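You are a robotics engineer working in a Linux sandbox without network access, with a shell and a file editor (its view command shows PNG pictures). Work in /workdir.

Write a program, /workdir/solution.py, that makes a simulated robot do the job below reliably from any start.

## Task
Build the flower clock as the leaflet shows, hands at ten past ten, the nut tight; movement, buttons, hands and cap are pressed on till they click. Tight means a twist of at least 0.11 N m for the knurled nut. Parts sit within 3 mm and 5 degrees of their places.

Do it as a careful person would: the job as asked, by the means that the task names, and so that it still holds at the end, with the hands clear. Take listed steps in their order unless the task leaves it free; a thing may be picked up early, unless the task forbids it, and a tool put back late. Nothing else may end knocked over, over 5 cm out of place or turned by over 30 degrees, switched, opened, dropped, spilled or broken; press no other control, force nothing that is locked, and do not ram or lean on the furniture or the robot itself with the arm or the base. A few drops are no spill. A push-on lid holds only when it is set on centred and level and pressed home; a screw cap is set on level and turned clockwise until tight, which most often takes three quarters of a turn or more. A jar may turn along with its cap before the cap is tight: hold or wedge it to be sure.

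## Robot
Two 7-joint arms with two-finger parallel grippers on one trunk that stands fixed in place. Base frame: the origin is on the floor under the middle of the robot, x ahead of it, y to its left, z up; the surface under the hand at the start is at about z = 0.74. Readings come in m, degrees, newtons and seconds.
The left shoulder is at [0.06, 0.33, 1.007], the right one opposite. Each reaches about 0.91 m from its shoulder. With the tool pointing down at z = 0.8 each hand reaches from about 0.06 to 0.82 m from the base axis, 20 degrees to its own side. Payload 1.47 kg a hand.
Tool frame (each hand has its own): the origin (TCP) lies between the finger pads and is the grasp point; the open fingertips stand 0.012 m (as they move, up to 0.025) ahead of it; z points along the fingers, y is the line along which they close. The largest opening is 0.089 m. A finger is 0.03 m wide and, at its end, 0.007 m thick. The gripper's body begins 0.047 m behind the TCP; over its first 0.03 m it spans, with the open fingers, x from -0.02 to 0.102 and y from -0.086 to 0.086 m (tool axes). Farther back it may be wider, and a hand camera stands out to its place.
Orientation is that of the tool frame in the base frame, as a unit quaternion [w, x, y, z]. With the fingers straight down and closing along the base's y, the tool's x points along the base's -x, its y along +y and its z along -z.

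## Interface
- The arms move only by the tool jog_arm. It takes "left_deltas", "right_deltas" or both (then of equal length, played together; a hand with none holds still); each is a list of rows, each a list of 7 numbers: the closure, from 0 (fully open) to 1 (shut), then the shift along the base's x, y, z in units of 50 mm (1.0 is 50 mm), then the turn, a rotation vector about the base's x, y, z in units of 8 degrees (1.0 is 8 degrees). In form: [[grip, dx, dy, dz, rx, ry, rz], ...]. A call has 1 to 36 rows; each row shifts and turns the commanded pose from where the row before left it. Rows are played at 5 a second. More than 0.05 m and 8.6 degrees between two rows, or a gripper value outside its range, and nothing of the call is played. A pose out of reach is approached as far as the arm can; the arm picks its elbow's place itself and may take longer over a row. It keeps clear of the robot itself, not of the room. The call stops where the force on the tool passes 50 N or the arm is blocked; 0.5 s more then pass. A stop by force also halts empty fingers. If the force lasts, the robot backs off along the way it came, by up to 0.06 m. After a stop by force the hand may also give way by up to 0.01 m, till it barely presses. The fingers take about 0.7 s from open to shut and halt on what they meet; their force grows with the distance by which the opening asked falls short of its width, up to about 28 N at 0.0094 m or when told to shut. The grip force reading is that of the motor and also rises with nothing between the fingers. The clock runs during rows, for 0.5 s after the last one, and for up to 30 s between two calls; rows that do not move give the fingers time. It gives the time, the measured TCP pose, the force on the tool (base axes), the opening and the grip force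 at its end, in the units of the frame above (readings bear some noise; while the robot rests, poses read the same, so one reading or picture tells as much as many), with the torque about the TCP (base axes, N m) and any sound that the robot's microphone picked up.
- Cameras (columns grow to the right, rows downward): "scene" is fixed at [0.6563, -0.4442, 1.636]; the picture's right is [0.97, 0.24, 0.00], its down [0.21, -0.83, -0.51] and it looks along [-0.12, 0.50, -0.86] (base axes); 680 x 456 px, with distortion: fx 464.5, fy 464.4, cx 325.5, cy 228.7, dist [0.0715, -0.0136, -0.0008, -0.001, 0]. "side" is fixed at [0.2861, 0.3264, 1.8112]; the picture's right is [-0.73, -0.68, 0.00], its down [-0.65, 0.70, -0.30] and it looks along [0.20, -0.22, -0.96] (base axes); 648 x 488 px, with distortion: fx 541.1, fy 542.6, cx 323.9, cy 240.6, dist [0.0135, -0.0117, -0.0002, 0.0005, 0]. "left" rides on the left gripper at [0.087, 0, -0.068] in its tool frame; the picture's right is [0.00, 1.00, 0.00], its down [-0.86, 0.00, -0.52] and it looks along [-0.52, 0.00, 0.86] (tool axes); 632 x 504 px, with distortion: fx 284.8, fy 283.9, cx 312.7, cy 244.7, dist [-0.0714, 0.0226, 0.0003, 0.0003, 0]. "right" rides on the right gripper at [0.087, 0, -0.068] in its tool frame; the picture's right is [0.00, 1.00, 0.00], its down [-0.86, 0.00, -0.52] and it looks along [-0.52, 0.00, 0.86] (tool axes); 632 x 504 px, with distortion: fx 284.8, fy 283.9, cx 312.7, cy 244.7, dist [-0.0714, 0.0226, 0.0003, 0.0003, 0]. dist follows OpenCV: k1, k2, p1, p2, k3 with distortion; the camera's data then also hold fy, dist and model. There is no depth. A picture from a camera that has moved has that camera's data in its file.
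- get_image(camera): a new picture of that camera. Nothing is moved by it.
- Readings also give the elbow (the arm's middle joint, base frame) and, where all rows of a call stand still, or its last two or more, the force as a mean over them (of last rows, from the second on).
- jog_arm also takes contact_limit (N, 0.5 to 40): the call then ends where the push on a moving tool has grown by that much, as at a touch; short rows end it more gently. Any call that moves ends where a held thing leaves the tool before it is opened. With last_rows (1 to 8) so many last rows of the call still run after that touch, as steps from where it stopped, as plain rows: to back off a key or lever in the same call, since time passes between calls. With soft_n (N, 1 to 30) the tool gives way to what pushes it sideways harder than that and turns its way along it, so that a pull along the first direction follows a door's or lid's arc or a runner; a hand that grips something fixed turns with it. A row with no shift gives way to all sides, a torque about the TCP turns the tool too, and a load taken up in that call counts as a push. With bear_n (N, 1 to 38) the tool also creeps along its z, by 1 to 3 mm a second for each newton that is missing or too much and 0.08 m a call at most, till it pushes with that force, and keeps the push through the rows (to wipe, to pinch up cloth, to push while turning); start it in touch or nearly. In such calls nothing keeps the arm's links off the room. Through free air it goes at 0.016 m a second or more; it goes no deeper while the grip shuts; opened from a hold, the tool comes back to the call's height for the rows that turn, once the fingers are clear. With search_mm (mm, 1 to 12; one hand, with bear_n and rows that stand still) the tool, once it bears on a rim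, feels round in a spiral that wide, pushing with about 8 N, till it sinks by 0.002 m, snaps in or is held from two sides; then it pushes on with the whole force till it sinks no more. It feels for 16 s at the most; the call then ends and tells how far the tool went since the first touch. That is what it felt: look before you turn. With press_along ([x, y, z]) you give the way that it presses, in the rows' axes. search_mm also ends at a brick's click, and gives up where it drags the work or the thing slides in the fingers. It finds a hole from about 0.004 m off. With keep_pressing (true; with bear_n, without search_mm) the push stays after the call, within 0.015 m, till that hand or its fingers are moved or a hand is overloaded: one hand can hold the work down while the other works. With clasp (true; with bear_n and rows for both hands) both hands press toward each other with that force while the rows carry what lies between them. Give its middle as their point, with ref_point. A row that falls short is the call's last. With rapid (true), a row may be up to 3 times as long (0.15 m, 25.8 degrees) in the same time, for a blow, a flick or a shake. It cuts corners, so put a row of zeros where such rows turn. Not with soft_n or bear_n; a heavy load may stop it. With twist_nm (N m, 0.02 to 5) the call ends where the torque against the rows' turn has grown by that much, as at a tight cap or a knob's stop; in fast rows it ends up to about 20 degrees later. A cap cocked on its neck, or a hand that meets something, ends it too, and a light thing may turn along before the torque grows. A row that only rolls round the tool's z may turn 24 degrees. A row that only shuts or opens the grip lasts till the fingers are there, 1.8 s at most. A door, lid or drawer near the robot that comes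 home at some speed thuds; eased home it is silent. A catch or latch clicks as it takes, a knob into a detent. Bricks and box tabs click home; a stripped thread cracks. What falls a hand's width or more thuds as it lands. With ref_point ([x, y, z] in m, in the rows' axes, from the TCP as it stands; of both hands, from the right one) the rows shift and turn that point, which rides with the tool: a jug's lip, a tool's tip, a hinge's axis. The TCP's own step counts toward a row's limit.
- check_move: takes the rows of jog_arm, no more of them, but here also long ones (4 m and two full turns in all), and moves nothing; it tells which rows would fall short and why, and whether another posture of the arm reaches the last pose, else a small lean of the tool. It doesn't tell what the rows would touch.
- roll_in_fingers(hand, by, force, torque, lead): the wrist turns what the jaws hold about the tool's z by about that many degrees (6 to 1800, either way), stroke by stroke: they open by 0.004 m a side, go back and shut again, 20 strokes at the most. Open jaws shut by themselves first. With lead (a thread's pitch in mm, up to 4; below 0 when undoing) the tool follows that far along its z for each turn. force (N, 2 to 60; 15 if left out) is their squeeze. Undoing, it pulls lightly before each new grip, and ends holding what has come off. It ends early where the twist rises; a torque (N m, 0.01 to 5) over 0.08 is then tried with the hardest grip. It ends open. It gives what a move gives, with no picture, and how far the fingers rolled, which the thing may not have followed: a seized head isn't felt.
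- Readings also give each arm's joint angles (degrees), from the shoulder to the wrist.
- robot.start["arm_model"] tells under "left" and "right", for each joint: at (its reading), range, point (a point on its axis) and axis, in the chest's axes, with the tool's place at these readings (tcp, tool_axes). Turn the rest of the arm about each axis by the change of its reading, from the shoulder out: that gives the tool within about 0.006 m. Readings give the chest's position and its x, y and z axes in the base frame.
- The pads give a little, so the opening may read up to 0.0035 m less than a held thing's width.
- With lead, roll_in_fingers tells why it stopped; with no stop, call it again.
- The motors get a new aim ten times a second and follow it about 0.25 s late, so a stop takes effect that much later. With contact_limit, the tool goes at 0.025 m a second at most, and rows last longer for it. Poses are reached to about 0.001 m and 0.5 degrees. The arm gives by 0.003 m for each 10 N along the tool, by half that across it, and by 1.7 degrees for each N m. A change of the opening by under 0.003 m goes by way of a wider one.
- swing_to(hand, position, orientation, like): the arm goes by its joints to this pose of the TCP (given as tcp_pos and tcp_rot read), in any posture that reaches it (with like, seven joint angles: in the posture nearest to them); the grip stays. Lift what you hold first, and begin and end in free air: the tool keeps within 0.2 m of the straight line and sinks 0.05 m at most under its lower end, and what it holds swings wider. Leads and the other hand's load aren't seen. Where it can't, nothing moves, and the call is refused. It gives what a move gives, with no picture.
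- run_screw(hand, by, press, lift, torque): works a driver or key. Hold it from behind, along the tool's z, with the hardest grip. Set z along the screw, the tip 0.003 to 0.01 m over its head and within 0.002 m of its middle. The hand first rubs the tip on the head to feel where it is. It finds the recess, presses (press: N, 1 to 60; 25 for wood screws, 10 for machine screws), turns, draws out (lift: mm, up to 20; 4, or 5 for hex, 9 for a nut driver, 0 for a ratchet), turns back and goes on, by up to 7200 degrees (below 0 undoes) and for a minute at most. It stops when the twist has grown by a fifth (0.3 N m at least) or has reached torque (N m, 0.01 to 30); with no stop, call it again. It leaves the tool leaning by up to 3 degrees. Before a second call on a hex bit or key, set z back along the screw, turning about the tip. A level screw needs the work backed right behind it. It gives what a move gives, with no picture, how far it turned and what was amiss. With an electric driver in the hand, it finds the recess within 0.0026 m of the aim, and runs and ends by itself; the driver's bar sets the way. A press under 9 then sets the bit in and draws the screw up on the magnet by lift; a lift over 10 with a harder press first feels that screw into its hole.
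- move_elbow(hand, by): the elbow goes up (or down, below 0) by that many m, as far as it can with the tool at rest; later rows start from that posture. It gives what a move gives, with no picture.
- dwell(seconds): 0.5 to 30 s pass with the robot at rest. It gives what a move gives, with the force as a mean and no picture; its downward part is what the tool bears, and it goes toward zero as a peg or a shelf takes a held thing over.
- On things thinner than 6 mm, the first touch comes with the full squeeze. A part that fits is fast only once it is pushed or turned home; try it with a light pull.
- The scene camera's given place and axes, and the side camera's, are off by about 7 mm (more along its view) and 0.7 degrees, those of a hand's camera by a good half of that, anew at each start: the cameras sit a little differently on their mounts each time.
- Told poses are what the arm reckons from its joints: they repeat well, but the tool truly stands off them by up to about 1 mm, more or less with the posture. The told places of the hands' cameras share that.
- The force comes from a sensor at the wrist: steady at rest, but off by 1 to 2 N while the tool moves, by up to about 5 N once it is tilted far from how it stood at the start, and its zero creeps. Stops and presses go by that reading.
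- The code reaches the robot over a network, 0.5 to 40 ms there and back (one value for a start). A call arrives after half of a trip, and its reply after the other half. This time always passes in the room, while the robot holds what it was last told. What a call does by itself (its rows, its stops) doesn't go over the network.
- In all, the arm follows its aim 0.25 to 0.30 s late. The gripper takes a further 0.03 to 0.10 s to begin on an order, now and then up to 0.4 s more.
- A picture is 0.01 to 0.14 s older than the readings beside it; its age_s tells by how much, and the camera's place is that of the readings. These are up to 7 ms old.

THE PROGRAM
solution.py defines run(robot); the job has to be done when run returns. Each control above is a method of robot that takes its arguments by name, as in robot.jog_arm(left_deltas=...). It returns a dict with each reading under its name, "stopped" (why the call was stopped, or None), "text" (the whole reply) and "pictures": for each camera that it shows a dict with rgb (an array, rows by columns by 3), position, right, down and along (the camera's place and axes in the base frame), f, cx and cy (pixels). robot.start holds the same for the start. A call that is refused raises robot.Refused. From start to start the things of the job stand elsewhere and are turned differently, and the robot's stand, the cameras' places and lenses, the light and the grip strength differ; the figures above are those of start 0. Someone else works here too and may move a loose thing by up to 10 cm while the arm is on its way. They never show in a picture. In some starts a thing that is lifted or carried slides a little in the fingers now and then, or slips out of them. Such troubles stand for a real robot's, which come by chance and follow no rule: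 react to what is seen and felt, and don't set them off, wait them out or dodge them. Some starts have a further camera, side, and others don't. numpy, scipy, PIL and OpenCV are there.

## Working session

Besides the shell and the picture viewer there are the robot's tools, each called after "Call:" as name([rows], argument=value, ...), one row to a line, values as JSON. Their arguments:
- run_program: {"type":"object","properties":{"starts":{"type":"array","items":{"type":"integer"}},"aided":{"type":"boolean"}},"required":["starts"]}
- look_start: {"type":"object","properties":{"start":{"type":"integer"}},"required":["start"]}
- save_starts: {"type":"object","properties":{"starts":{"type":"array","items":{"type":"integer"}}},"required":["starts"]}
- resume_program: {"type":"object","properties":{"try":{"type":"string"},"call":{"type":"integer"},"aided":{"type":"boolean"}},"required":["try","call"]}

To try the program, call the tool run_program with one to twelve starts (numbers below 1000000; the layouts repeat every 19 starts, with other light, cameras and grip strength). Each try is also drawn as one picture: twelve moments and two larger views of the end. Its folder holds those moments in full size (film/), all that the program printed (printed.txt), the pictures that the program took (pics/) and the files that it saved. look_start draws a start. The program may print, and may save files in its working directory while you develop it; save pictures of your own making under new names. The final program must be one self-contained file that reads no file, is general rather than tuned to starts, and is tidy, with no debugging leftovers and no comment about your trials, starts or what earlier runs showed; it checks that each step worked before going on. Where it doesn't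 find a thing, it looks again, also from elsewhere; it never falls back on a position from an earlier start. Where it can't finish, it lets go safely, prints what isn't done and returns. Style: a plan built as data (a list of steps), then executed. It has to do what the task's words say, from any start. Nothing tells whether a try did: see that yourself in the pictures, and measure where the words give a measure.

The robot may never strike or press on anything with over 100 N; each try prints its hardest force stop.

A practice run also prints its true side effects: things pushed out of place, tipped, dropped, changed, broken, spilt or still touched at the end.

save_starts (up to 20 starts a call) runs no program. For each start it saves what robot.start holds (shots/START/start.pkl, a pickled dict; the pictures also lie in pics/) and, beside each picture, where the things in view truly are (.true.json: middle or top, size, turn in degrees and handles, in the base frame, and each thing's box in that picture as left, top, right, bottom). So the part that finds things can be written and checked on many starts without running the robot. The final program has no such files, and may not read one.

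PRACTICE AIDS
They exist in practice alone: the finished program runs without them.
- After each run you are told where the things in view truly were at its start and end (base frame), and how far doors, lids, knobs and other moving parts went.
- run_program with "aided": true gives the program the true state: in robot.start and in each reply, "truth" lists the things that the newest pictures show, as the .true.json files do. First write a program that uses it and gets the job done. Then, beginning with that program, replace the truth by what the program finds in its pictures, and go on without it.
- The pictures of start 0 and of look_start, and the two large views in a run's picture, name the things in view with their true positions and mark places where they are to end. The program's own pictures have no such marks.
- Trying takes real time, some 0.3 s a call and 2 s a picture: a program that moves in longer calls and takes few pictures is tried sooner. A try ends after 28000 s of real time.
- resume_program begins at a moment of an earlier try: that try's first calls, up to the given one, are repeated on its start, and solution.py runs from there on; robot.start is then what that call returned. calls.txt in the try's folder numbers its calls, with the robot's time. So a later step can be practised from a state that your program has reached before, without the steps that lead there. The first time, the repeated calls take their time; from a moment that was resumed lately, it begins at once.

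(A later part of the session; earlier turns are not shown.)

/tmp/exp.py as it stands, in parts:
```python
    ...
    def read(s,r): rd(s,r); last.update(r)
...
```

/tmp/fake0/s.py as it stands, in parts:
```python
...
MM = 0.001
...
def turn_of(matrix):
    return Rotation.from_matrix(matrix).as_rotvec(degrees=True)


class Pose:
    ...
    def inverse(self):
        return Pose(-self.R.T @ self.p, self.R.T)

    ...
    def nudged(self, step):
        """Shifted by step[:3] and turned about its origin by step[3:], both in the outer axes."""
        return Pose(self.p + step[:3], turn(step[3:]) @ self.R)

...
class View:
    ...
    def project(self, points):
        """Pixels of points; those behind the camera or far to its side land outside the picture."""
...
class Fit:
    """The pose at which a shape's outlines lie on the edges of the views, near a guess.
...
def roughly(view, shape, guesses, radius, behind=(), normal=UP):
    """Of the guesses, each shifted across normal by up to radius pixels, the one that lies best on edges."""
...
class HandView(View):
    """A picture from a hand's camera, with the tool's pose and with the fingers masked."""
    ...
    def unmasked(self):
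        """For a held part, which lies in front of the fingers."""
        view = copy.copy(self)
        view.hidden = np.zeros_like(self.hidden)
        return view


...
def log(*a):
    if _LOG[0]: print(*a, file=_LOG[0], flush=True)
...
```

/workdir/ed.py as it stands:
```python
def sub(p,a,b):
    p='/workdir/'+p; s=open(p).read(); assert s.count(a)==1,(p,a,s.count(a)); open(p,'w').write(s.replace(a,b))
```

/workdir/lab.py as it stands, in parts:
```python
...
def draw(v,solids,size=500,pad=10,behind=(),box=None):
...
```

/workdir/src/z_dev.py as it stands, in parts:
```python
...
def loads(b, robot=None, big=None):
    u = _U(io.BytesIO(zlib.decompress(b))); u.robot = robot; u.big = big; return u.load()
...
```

```bash
cd /workdir && W=190 ./L 017_start2 "^240 |^239 " 12 26; echo ......; W=190 ./L 017_start1 "does not sit" 14 2
```

```text
231 359s r confirm.on_seat.go.travel 4r d(0.0 0.0 33.2) a0  -> (551.8 75.5 842.1) F[0.1, -0.1, 0.0] Tz0.0 w30.4 g0.0 q7 -14  
   see_clock 0.1s: True (491.4 115.2 782.0) y-3.5 t0.1 [sup 0.91 n863 b0.14]
   seen_at: yellow button (551.5 75.8 782.2) y-3.5 t0.1 s0.76 miss (0.0 0.4 0.3) y-0.0 t0.0 [sup 0.76 n92 b0.05]
=== step 7 pink button at 2 after call 232
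   plan_grasp 0.3s: pink button (315.3 -180.2 740.5) y0.0 t0.0 s1.00: right grip (315.3 -180.2 768.4) yaw -180 lean 0 in(0.0 -0.0 27.9) ground False play 0.006
233 363s r take.go.travel 12r d(-235.6 -254.5 1.0) a86  -> (316.6 -178.8 842.7) F[0.0, -0.2, -0.1] Tz0.0 w35.6 g0.1 q7 83  
   inspect 0.3s: pink button (315.3 -180.2 740.5) y0.0 t0.0 s1.00 -> pink button (314.0 -181.2 740.5) y0.0 t0.0 s0.93
   plan_grasp 0.3s: pink button (314.0 -181.2 740.5) y0.0 t0.0 s0.93: right grip (314.0 -181.2 768.4) yaw -180 lean 0 in(0.0 0.0 27.9) ground False play 0.006
235 364s r take.grasp.go.travel 2r d(-1.9 -1.1 -1.2) a0  -> (314.8 -179.6 841.7) F[0.0, -0.6, -0.1] Tz0.0 w35.6 g0.1 q7 83  
236 366s r take.grasp.move 4r d(-0.2 -0.5 -59.9) a0  -> (314.5 -180.7 781.4) F[-0.1, -0.1, 0.0] Tz0.0 w35.6 g0.0 q7 84  
237 368s r take.grasp.feel 8r d(0.1 0.6 -13.6) a0 {'cl': 2.0} -> (314.8 -180.2 768.3) F[-0.1, -0.3, -0.3] Tz0.0 w35.6 g0.1 q7 85  
238 369s r take.grasp.close_on 1r d(0.0 0.0 0.0) a0  -> (314.8 -180.2 768.3) F[-0.3, -0.3, -0.1] Tz0.0 w23.6 g28.0 q7 85  
239 372s r bring.go.travel 14r d(209.4 232.1 76.6) a26  -> (523.8 52.6 844.4) F[0.1, -0.6, 0.1] Tz-0.01 w23.6 g28.0 q7 50  
   see_load 0.2s: (-3.2 -0.0 31.2) y0.0 t179.1 world (520.5 50.1 813.8) y26.2 t0.7 [sup 0.82 n109 b-0.60]
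   see_clock 0.1s: True (491.9 115.0 782.1) y-3.6 t0.3 [sup 0.92 n878 b0.10]
   gap: 31.7 off (-3.4 -0.5 31.7)
241 374s r bring.feel 8r d(3.4 0.5 -25.5) a0 {'cl': 2.0} -> (527.7 52.8 819.3) F[-0.1, -0.3, -0.1] Tz-0.01 w23.6 g28.0 q7 49  
   see_load 0.2s: (-3.6 0.0 31.1) y0.0 t179.2 world (524.0 50.2 788.7) y26.2 t0.7 [sup 0.64 n114 b0.08]
   see_clock 0.1s: True (491.9 115.1 781.9) y-3.6 t0.3 [sup 0.86 n885 b0.12]
   gap: 6.9 off (0.2 -0.4 6.9)
243 377s r lower.settles.feel 8r d(-0.2 0.4 -11.9) a0 {'cl': 4} -> (527.6 53.6 813.4) F[-0.1, -0.3, 0.8] Tz0.0 w23.6 g27.8 q7 50 STOP7 the force on the tool changed 
   gap: 1.0 off (0.0 0.4 1.0)
244 378s r press.feel 5r d(-1.3 -1.0 -7.5) a0 {'cl': 5.0} -> (527.4 53.4 813.4) F[-0.2, -0.3, 1.0] Tz0.0 w23.6 g27.5 q7 50 STOP4 the force on the tool changed 
245 380s r press.feel 8r d(-2.2 -1.8 -13.0) a0 {'cl': 10.0} -> (527.4 53.4 813.4) F[-0.1, -0.4, 1.4] Tz-0.01 w23.6 g28.0 q7 50 STOP6 the force on the tool changed 
246 382s r press.feel 11r d(-3.1 -2.6 -18.5) a0 {'cl': 15.0} -> (527.6 53.6 812.9) F[-0.7, -0.6, 2.1] Tz0.0 w23.6 g28.1 q7 50 STOP8 the force on the tool changed 
247 383s r press.caught.ease.shift 2r d(0.2 0.1 1.0) a0  -> (527.7 52.5 813.0) F[-0.5, -0.6, 0.5] Tz0.0 w23.6 g27.7 q7 49  
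248 384s r press.caught 4r d(0.0 0.0 3.0) a0  -> (527.5 52.9 816.0) F[-0.3, -0.4, -0.1] Tz-0.01 w23.6 g28.1 q7 49  
249 386s r let_go.caught 4r d(0.0 0.0 3.0) a0  -> (527.7 52.9 819.1) F[-0.1, -0.2, -0.1] Tz0.0 w23.6 g27.8 q7 49  
250 388s r let_go.set_down.go.travel 9r d(-91.9 -156.5 29.1) a6  -> (435.4 -103.7 848.4) F[0.0, -0.3, 0.0] Tz0.0 w23.6 g28.4 q7 59  
251 389s r let_go.set_down.move 4r d(0.4 0.1 -48.2) a0  -> (436.2 -103.2 800.5) F[-0.1, -0.3, 0.1] Tz0.0 w23.6 g28.0 q7 60  
252 392s r let_go.set_down.feel 10r d(0.0 0.0 -26.0) a0 {'cl': 2.0} -> (435.4 -103.2 780.0) F[-0.6, -0.3, 0.5] Tz0.0 w23.6 g27.4 q7 61 STOP9 the force on the tool changed 
253 393s r let_go.set_down.release.open_to 1r d(0.0 0.0 0.0) a0  -> (435.7 -103.5 780.0) F[-0.3, -0.2, 0.1] Tz0.0 w30.8 g0.1 q7 61  
254 394s r let_go.open_to 1r d(0.0 0.0 0.0) a0  -> (435.7 -103.5 780.0) F[-0.2, -0.4, 0.1] Tz0.0 w38.8 g0.1 q7 61  
255 396s r let_go.go.travel 6r d(0.0 0.0 61.6) a0  -> (436.0 -103.3 841.6) F[-0.1, -0.3, -0.1] Tz0.0 w38.8 g0.0 q7 59  
256 399s r look_from.use.go.travel 15r d(-95.5 -365.6 157.8) a110  -> (340.3 -469.2 999.4) F[0.1, -0.2, 0.3] Tz0.0 w38.8 g0.2 q7 -88  
257 402s l find_clock.look_from.go.travel 11r d(183.3 -351.0 -50.6) a25  -> (521.5 118.1 948.8) F[0.4, 0.1, -0.2] Tz-0.01 w88.8 g0.0 q7 -87  
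   see_clock 0.1s: True (493.7 115.9 782.4) y-3.6 t0.2 [sup 0.98 n749 b-0.05]
259 406s l take_in_place.look_from.go.travel 17r d(3.2 -67.2 -103.9) a125  -> (523.8 51.4 845.1) F[0.5, -0.8, -0.1] Tz0.02 w88.8 g0.1 q7 54  
261 407s l take_in_place.on_seat.go.travel 1r d(0.0 0.0 0.0) a0  -> (523.9 51.3 845.1) F[0.6, -0.8, 0.0] Tz0.02 w88.8 g0.1 q7 54  
......
385 597s l confirm.on_seat.go.travel 4r d(0.0 0.0 32.5) a0  -> (629.4 86.3 841.3) F[-0.3, 0.2, -0.4] Tz0.01 w30.4 g0.1 q7 -18  
   see_clock 0.1s: True (597.8 21.0 781.0) y3.3 t0.2 [sup 0.70 n1272 b-0.04]
   seen_at: pink button (630.7 85.0 781.8) y3.3 t0.2 s0.75 miss (0.6 -0.4 1.0) y-0.0 t0.0 [sup 0.75 n95 b-0.02]
=== step 16 blue button at 11 after call 386
   plan_grasp 0.2s: blue button (501.8 -390.7 749.1) y-0.0 t0.0 s0.89: right grip (502.5 -391.4 779.2) yaw -45 lean 24 in(-11.3 -0.0 27.9) ground True play 0.006
387 602s l take.use.go.travel 17r d(-290.4 384.6 158.9) a103  -> (339.3 470.9 998.9) F[-0.5, 0.3, -0.4] Tz0.0 w30.4 g0.0 q7 -124  
388 604s r take.go.travel 7r d(162.8 78.4 -156.0) a24  -> (503.3 -391.1 844.3) F[0.4, -0.1, -0.4] Tz0.02 w36.1 g0.0 q7 -114  
   inspect 0.1s: blue button (501.8 -390.7 749.1) y-0.0 t0.0 s0.89 -> blue button (501.8 -390.7 749.0) y-0.0 t0.0 s0.77
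   plan_grasp 0.2s: blue button (501.8 -390.7 749.0) y-0.0 t0.0 s0.77: right grip (502.5 -391.5 779.1) yaw -45 lean 24 in(-11.3 -0.0 27.9) ground True play 0.006
390 605s r take.grasp.go.travel 2r d(0.5 -0.5 -0.6) a0  -> (504.4 -392.5 843.2) F[0.7, -0.3, -0.2] Tz0.03 w36.1 g0.0 q7 -114  
391 606s r take.grasp.move 4r d(-0.7 0.7 -50.6) a0  -> (503.6 -391.3 793.2) F[0.8, -0.5, -0.1] Tz0.02 w36.1 g0.0 q7 -114  
392 609s r take.grasp.feel 9r d(0.1 -0.5 -14.6) a0 {'cl': 2.0} -> (503.7 -392.0 779.0) F[0.6, -0.1, -0.2] Tz0.03 w36.1 g0.1 q7 -114  
393 610s r take.grasp.close_on 1r d(0.0 0.0 0.0) a0  -> (503.8 -391.8 778.1) F[0.6, -0.3, -0.2] Tz0.02 w23.7 g28.1 q7 -114  
394 614s r bring.go.travel 18r d(155.5 451.1 68.4) a42  -> (659.1 59.6 846.9) F[0.6, -0.3, -0.3] Tz0.02 w23.7 g27.8 q7 -49  
   see_load: TROUBLE the blue button does not sit right in the fingers
396 616s r let_go.caught 4r d(0.0 0.0 3.0) a0  -> (659.5 58.9 850.2) F[0.6, -0.6, -0.3] Tz0.03 w23.7 g27.6 q7 -49  
397 618s r let_go.set_down.go.travel 7r d(-154.1 -170.2 -3.7) a7  -> (504.8 -111.8 846.7) F[0.7, -0.5, -0.1] Tz0.04 w23.7 g28.1 q7 -54  
```

```bash
cd /workdir && ls runs/017_start2/pics | grep -E "^(23[4-9]|24[0-4])"; ls runs/017_start1/pics | grep -E "^(38[89]|39[0-9])"; cat mont.py; cat > dv.py <<'E'
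"""dev: reload a look from a run"""
from lab import *
exec(open('/workdir/src/z_dev.py').read().split('_LOG = [None]')[0]+"\nclass Tap: pass\n")
def look(run,call):
    b=loads(open(f'/workdir/runs/{run}/look{call}.z','rb').read())
    f=glob.glob(f'/workdir/runs/{run}/pics/{call+1:03d}_*.png')[0]
    j=json.load(open(f[:-4]+'.json')); j['rgb']=cv2.imread(f)[...,::-1]
    return b,HandView(j,b.arm.width,b.arm.correction)
def mm(p): return '(' + ' '.join(f'{x * 1000:.1f}' for x in p) + ')'
def ps(p): return f'{mm(p.p)} y{p.yaw:.1f} t{p.tilt:.1f}'
E
python - <<'E'
from dv import *
ims=[]
for run,c in (('017_start2',234),('017_start2',240),('017_start2',242),('017_start1',389),('017_start1',395)):
    b,v=look(run,c); l=b.arm.load
    if l:
        P=v.tool*l.pose; u=v.project(P.p[None])[0]; ims.append(draw(v.unmasked(),[P(s) for s in l.kind.shape],400,box=(int(u[0]-60),int(u[1]-70),int(u[0]+60),int(u[1]+50))))
    else: ims.append(cv2.resize(v.rgb[190:440,190:440],(400,400)))
cv2.imwrite('v/a.png',np.vstack([np.hstack(ims[:3]),np.hstack(ims[3:]+[ims[0]*0])])[...,::-1])
E
```

```text
234_left.json
234_left.png
236_left.json
236_left.png
238_left.json
238_left.png
388_right.json
388_right.png
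395_right.json
395_right.png
397_right.json
397_right.png
import sys, numpy as np
from PIL import Image, ImageDraw
def mont(ims, cols, out, labels=None, scale=1):
    ims=[Image.open(i).convert('RGB') if isinstance(i,str) else (Image.fromarray(i) if isinstance(i,np.ndarray) else i) for i in ims]
    if scale!=1: ims=[i.resize((int(i.width*scale),int(i.height*scale)),Image.LANCZOS) for i in ims]
    w=max(i.width for i in ims); h=max(i.height for i in ims)
    rows=(len(ims)+cols-1)//cols
    M=Image.new('RGB',(w*cols,h*rows))
    for k,i in enumerate(ims):
        M.paste(i,((k%cols)*w,(k//cols)*h))
        if labels: ImageDraw.Draw(M).text(((k%cols)*w+4,(k//cols)*h+4),str(labels[k]),fill=(255,255,0))
    M.save(out)Traceback (most recent call last):
  File "<stdin>", line 4, in <module>
  File "/workdir/dv.py", line 6, in look
    f=glob.glob(f'/workdir/runs/{run}/pics/{call+1:03d}_*.png')[0]
      ~~~~~~~~~~~~~~~~~~~~~~~~~~~~~~~~~~~~~~~~~~~~~~~~~~~~~~~~~^^^
IndexError: list index out of range
```

View /workdir/v/a.png

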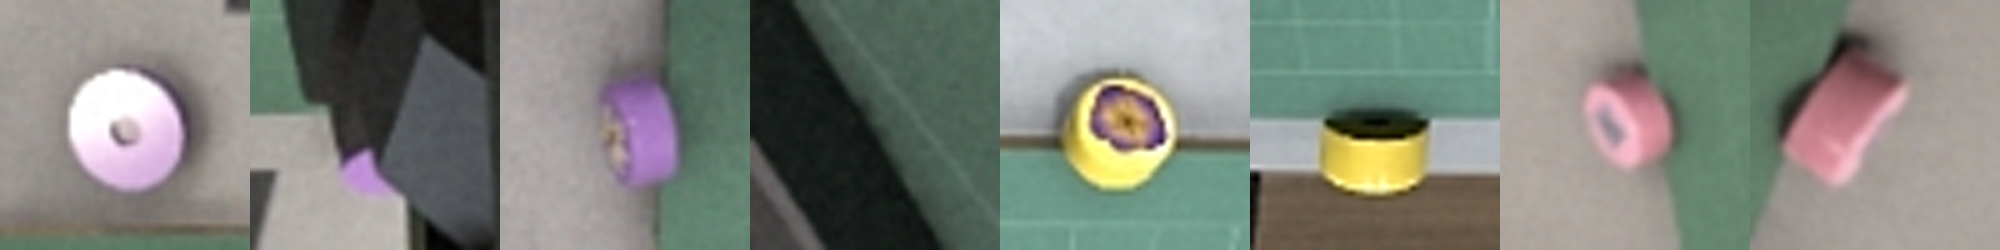

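```bash
cd /workdir && ls runs/017_start2/pics | grep png | sed 's/_/ /;s/.png//' | awk '{printf "%s%s ", $1, substr($2,1,1)}' | cut -c1-700; echo; grep get_image runs/017_start2/log.txt | awk '{printf "%s%s ", $1, $2}' | cut -c1-700; echo; sed -n 228,245p runs/017_start2/calls.txt
```

```text
000l 000r 000s 000s 007l 009l 013r 015r 018r 020r 023r 027l 030l 038l 040l 045l 048l 055l 058l 063l 065l 068l 077l 079l 084l 086l 094l 096l 101l 103l 111l 113l 122l 134l 144l 156l 166l 177l 188l 205l 209r 225l 227l 230l 232l 234l 236l 238l 245l 247l 249l 253l 256r 263r 265r 269r 272r 278r 280r 297l 300l 302l 304l 306l 308l 314l 316l 321l 323l 329l 331l 333l 337l 340l 346l 348l 350l 354l 357r 364r 366r 370r 372r 379r 381r 385r 387r 403l 405l 407l 409l 411l 413l 420l 422l 426l 428l 434l 436l 440l 446l 448l 450l 452l 454l 459l 461l 464l 466l 468l 470l 475l 477l 479l 481l 483l 485l 491l 493l 495l 497l 499l 504l 506l 508l 510l 513l 515l 

6l 8l 11r 13r 15r 17r 19r 22l 24l 30l 32l 36l 38l 44l 46l 50l 52l 54l 61l 63l 67l 69l 75l 77l 81l 83l 89l 91l 99l 109l 118l 128l 137l 147l 157l 173l 176r 191l 193l 195l 197l 199l 201l 203l 209l 211l 213l 217l 220r 226r 228r 232r 234r 240r 242r 258l 260l 262l 264l 266l 268l 274l 276l 280l 282l 288l 290l 292l 296l 298l 304l 306l 308l 312l 315r 321r 323r 327r 329r 335r 337r 341r 343r 358l 360l 362l 364l 366l 368l 374l 376l 380l 382l 388l 390l 394l 399l 401l 403l 405l 407l 412l 414l 416l 418l 420l 422l 427l 429l 431l 433l 435l 437l 442l 444l 446l 448l 450l 455l 457l 459l 461l 463l 465l 

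228 354.7 s get_image
229 357.1 s jog_arm
230 358.0 s jog_arm
231 359.4 s jog_arm
232 359.4 s get_image
233 362.8 s jog_arm
234 362.8 s get_image
235 364.2 s jog_arm
236 365.6 s jog_arm
237 367.7 s jog_arm
238 368.7 s jog_arm
239 372.0 s jog_arm
240 372.1 s get_image
241 374.5 s jog_arm
242 374.5 s get_image
243 376.9 s jog_arm
244 378.2 s jog_arm
245 380.0 s jog_arm
```

```bash
cd /workdir && python - <<'E'
from ed import sub
sub('dv.py',"""    f=glob.glob(f'/workdir/runs/{run}/pics/{call+1:03d}_*.png')[0]
""","""    k=[int(l.split('#')[1]) for l in open(f'/workdir/runs/{run}/log.txt') if l.startswith(f'{call} ') and 'get_image' in l][0]
    f=sorted((x for x in glob.glob(f'/workdir/runs/{run}/pics/*.png') if '/000_' not in x),key=lambda x:int(x.split('/')[-1].split('_')[0]))
    f=f[k-1+len(f)-sum('get_image' in l for l in open(f'/workdir/runs/{run}/log.txt'))]
""")
E
python - <<'E'
from dv import *
ims=[]
for run,c in (('017_start2',234),('017_start2',240),('017_start2',242),('017_start1',389),('017_start1',395)):
    b,v=look(run,c); l=b.arm.load
    if l:
        P=v.tool*l.pose; u=v.project(P.p[None])[0]; ims.append(draw(v.unmasked(),[P(s) for s in l.kind.shape],400,box=(int(u[0]-60),int(u[1]-70),int(u[0]+60),int(u[1]+50))))
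    else: ims.append(cv2.resize(v.rgb[130:380,190:440],(400,400)))
cv2.imwrite('v/a.png',np.vstack([np.hstack(ims[:3]),np.hstack(ims[3:]+[ims[0]*0])])[...,::-1])
E
```

```text
(no output)
```

View /workdir/v/a.png

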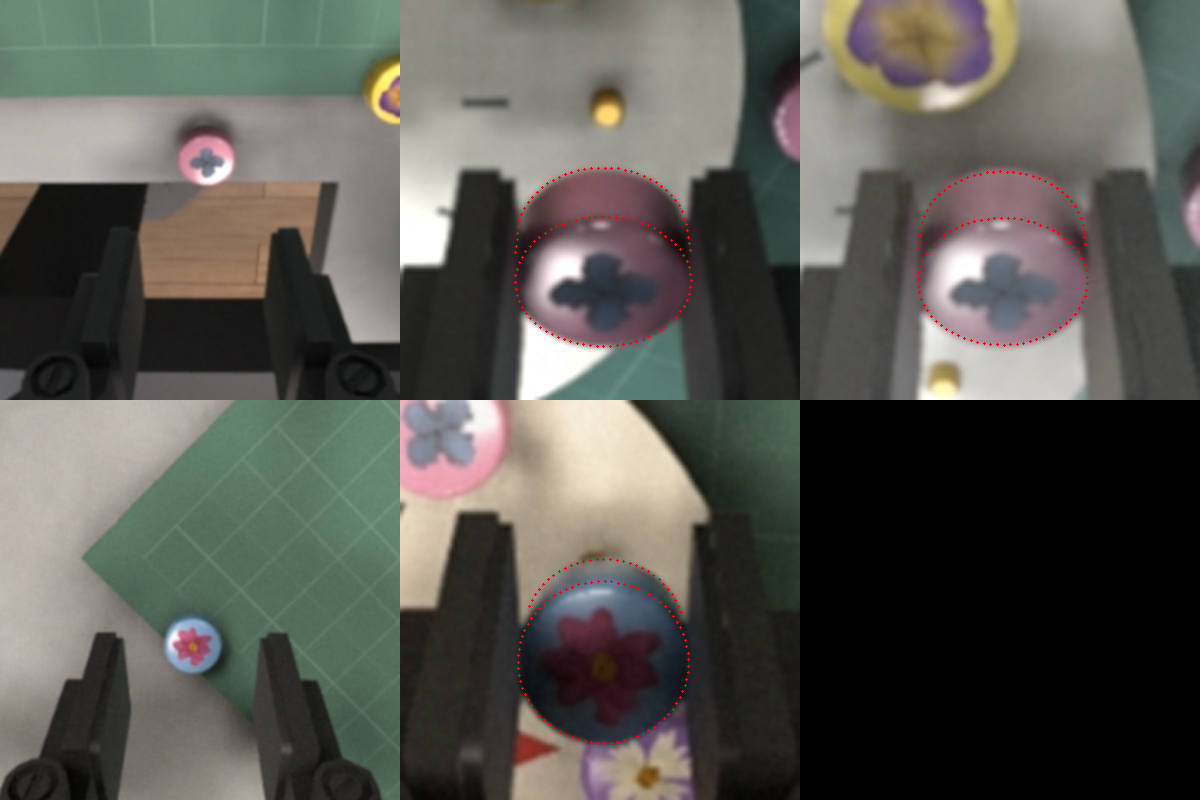

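```bash
cd /workdir && cat > t30.py <<'E'
from dv import *
import re
cases=[]
for run in sorted(os.path.basename(r) for r in glob.glob('runs/017_*')):
    L=open(f'runs/{run}/log.txt').read().split('\n'); prev=None
    for i,l in enumerate(L):
        if 'close_on' in l: prev=None
        if 'get_image' in l and 'see_load' in L[i+1]:
            c=int(l.split()[0]); b,v=look(run,c)
            if prev is None: prev=b.arm.load.pose
            cases.append((run,c,v,b.arm.load,prev))
if __name__=='__main__':
  for run,c,v,load,prev in cases:
    bare=v.unmasked(); kind=load.kind; expected=v.tool*prev
    yd,td=(0.01,0.3) if kind.round else (1.5,1.5)
    g=roughly(bare,kind.shape,[expected],5)[0]
    fit=Fit([bare],kind.shape,g,[2*MM,1*MM,.4*MM,.3,td,yd],v.tool.R)
    gs=[expected.nudged(np.r_[v.tool.R[:,2]*d*MM,v.tool.R[:,1]*t]) for d in (0,3) for t in (0,-10,10,-22,22)]
    g=roughly(bare,kind.shape,gs,20,normal=v.tool.R[:,2])[0]
    slid=Fit([bare],kind.shape,g,[3*MM,1*MM,2*MM,1,8,yd],v.tool.R)
    d=lambda f:mm((v.tool.inverse()*f.pose).p-prev.p)+f' {(v.tool.R.T@turn_of(f.pose.R@expected.R.T))[1]:.0f}deg s{f.support:.2f} b{f.bloom:.1f}'
    print(run[-1],c,kind.name[:6],d(fit),'|',d(slid))
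E
python t30.py | awk 'NR%2==1 || $0 ~ /s0\.[0-5]/' | cut -c1-110
```

```text
0 56 moveme (0.4 0.0 -0.4) -1deg s0.82 b-0.3 | (0.5 0.0 -0.5) -1deg s0.83 b-0.3
0 70 rubber (0.1 -0.1 -0.2) -0deg s0.87 b-0.0 | (-0.4 -0.1 0.3) -1deg s0.89 b-0.1
0 93 dial (0.1 -0.1 1.0) -0deg s0.97 b-0.2 | (0.1 -0.1 1.0) -0deg s0.97 b-0.2
0 107 brass  (0.1 -0.1 -0.1) -0deg s0.93 b-0.1 | (-0.3 -0.1 0.3) -1deg s0.97 b-0.1
1 48 moveme (0.5 0.1 -0.5) -1deg s0.85 b-0.1 | (0.6 0.1 -0.6) -1deg s0.85 b-0.0
1 52 moveme (0.7 0.0 -0.7) -1deg s0.82 b0.0 | (0.8 0.1 -0.8) -1deg s0.81 b0.0
1 67 rubber (-0.3 -0.1 0.2) 0deg s0.81 b-0.2 | (-1.1 -0.1 1.0) 0deg s0.86 b-0.5
1 88 dial (0.0 0.2 0.8) -0deg s0.98 b-0.1 | (0.0 0.2 0.8) -0deg s0.98 b-0.1
1 102 brass  (0.4 -0.1 0.1) -0deg s0.84 b-0.0 | (-2.1 -0.1 2.6) -3deg s0.92 b0.0
1 116 nut (-0.1 -0.0 0.0) -0deg s0.81 b0.1 | (-0.6 -0.0 0.5) -1deg s0.81 b0.1
1 214 purple (-0.3 -0.1 -0.2) -0deg s0.80 b0.2 | (-0.1 -0.2 -0.5) -0deg s0.78 b0.2
1 228 yellow (0.0 0.0 -0.7) -0deg s0.78 b0.3 | (1.5 -0.4 -1.0) -22deg s0.73 b0.3
1 242 pink b (0.6 -0.0 -0.4) -0deg s0.71 b0.0 | (0.2 -0.0 -0.2) -3deg s0.81 b0.0
1 256 blue b (-0.2 -0.1 -0.2) -0deg s0.77 b-0.1 | (0.6 -0.0 -1.4) -2deg s0.80 b0.2
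1 270 purple (-0.0 -0.1 -0.1) -0deg s0.75 b-0.1 | (0.5 -0.0 -0.8) -1deg s0.78 b0.1
1 284 yellow (0.2 -0.1 -0.2) 0deg s0.80 b-0.0 | (0.5 -0.1 -0.6) 0deg s0.79 b0.0
1 298 pink b (-0.7 -0.0 -0.2) -0deg s0.79 b-0.0 | (-0.8 -0.0 -0.2) -1deg s0.81 b-0.0
1 312 blue b (-0.0 -0.2 -0.2) -0deg s0.68 b-0.2 | (-0.3 -0.1 -0.1) -1deg s0.70 b-0.1
1 338 purple (-1.1 0.1 -0.1) 0deg s0.73 b0.0 | (-2.3 0.2 1.3) 1deg s0.76 b-0.4
1 340 purple (-1.0 0.0 -0.5) -0deg s0.70 b0.4 | (-4.2 0.1 0.9) -26deg s0.53 b-0.1
1 352 yellow (0.2 -0.0 -0.3) -0deg s0.70 b0.2 | (0.9 0.0 0.2) 8deg s0.62 b0.1
1 380 pink b (-0.5 0.1 -0.3) -0deg s0.66 b0.1 | (0.2 -0.0 -1.1) -1deg s0.70 b0.4
1 395 blue b (-0.4 0.1 0.2) 0deg s0.67 b-0.2 | (-2.2 0.1 -1.6) -21deg s0.79 b-0.2
2 32 moveme (-0.1 0.0 -0.4) -0deg s0.77 b-0.5 | (-0.0 0.0 -0.5) -0deg s0.76 b-0.5
2 46 rubber (-0.6 0.1 0.1) -0deg s0.84 b-0.3 | (-1.2 0.0 0.7) -1deg s0.83 b-0.4
2 63 dial (-0.0 0.8 1.1) -0deg s0.97 b-0.2 | (-0.0 0.8 1.2) -0deg s0.97 b-0.2
2 77 brass  (-0.0 0.1 -0.3) -0deg s0.78 b-0.1 | (-2.5 -0.1 2.1) -4deg s0.86 b-0.1
2 91 nut (-0.6 0.1 -0.4) -0deg s0.74 b0.0 | (-1.1 0.0 -0.0) -1deg s0.79 b0.1
2 211 purple (-0.3 0.1 -0.7) -0deg s0.82 b0.1 | (0.3 0.1 -1.3) 1deg s0.82 b0.2
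2 226 yellow (0.3 0.0 -0.1) 0deg s0.65 b0.1 | (3.3 0.2 -2.7) 13deg s0.46 b0.0
2 240 pink b (-0.6 -0.2 0.4) 0deg s0.65 b-0.0 | (-3.2 -0.0 3.3) -1deg s0.82 b-0.6
2 242 pink b (-0.3 -0.1 0.0) 0deg s0.58 b0.0 | (0.6 -0.1 -0.8) 2deg s0.64 b0.1
2 274 pink b (-1.8 -0.0 0.5) 0deg s0.79 b-0.4 | (-2.7 -0.1 1.5) 1deg s0.83 b-0.6
2 288 blue b (-0.7 -0.0 0.4) 0deg s0.72 b-0.3 | (-1.1 -0.0 0.9) 1deg s0.83 b-0.6
2 292 blue b (-0.2 -0.0 -0.2) 0deg s0.69 b0.2 | (1.1 0.1 -1.5) 3deg s0.81 b0.4
2 306 purple (-0.3 0.0 -0.3) 0deg s0.73 b0.3 | (0.6 0.0 -1.2) 3deg s0.86 b0.4
2 321 yellow (-0.2 0.0 0.2) 0deg s0.73 b0.3 | (-1.5 0.1 1.7) 0deg s0.76 b-0.1
2 335 pink b (0.1 0.1 -0.0) 0deg s0.76 b0.1 | (0.1 0.0 0.0) 2deg s0.77 b-0.0
2 374 blue b (-0.4 -0.1 -0.4) -0deg s0.75 b0.3 | (-0.3 -0.1 -0.9) -2deg s0.82 b0.2
2 388 purple (-0.4 -0.0 -0.3) -0deg s0.84 b-0.1 | (0.2 0.0 -0.9) -1deg s0.85 b0.1
4 34 moveme (-1.0 0.1 -0.5) -1deg s0.81 b-0.3 | (-0.8 0.1 -0.7) -1deg s0.81 b-0.3
4 38 moveme (-0.2 -0.1 -1.5) -0deg s0.78 b-0.0 | (-0.4 0.5 -1.3) -1deg s0.75 b-0.1
4 55 rubber (-1.1 -0.0 -0.2) -0deg s0.89 b-0.2 | (-0.6 -0.0 -0.7) -0deg s0.88 b-0.1
4 72 dial (0.4 0.3 0.5) -0deg s0.96 b-0.1 | (0.4 0.3 0.5) -0deg s0.96 b-0.1
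4 86 brass  (-0.1 0.1 0.3) 0deg s0.76 b-0.0 | (-1.0 0.1 1.3) -0deg s0.78 b-0.0
4 100 nut (-0.2 -0.0 0.2) 0deg s0.78 b0.1 | (-0.8 0.1 0.8) -1deg s0.78 b0.1
```

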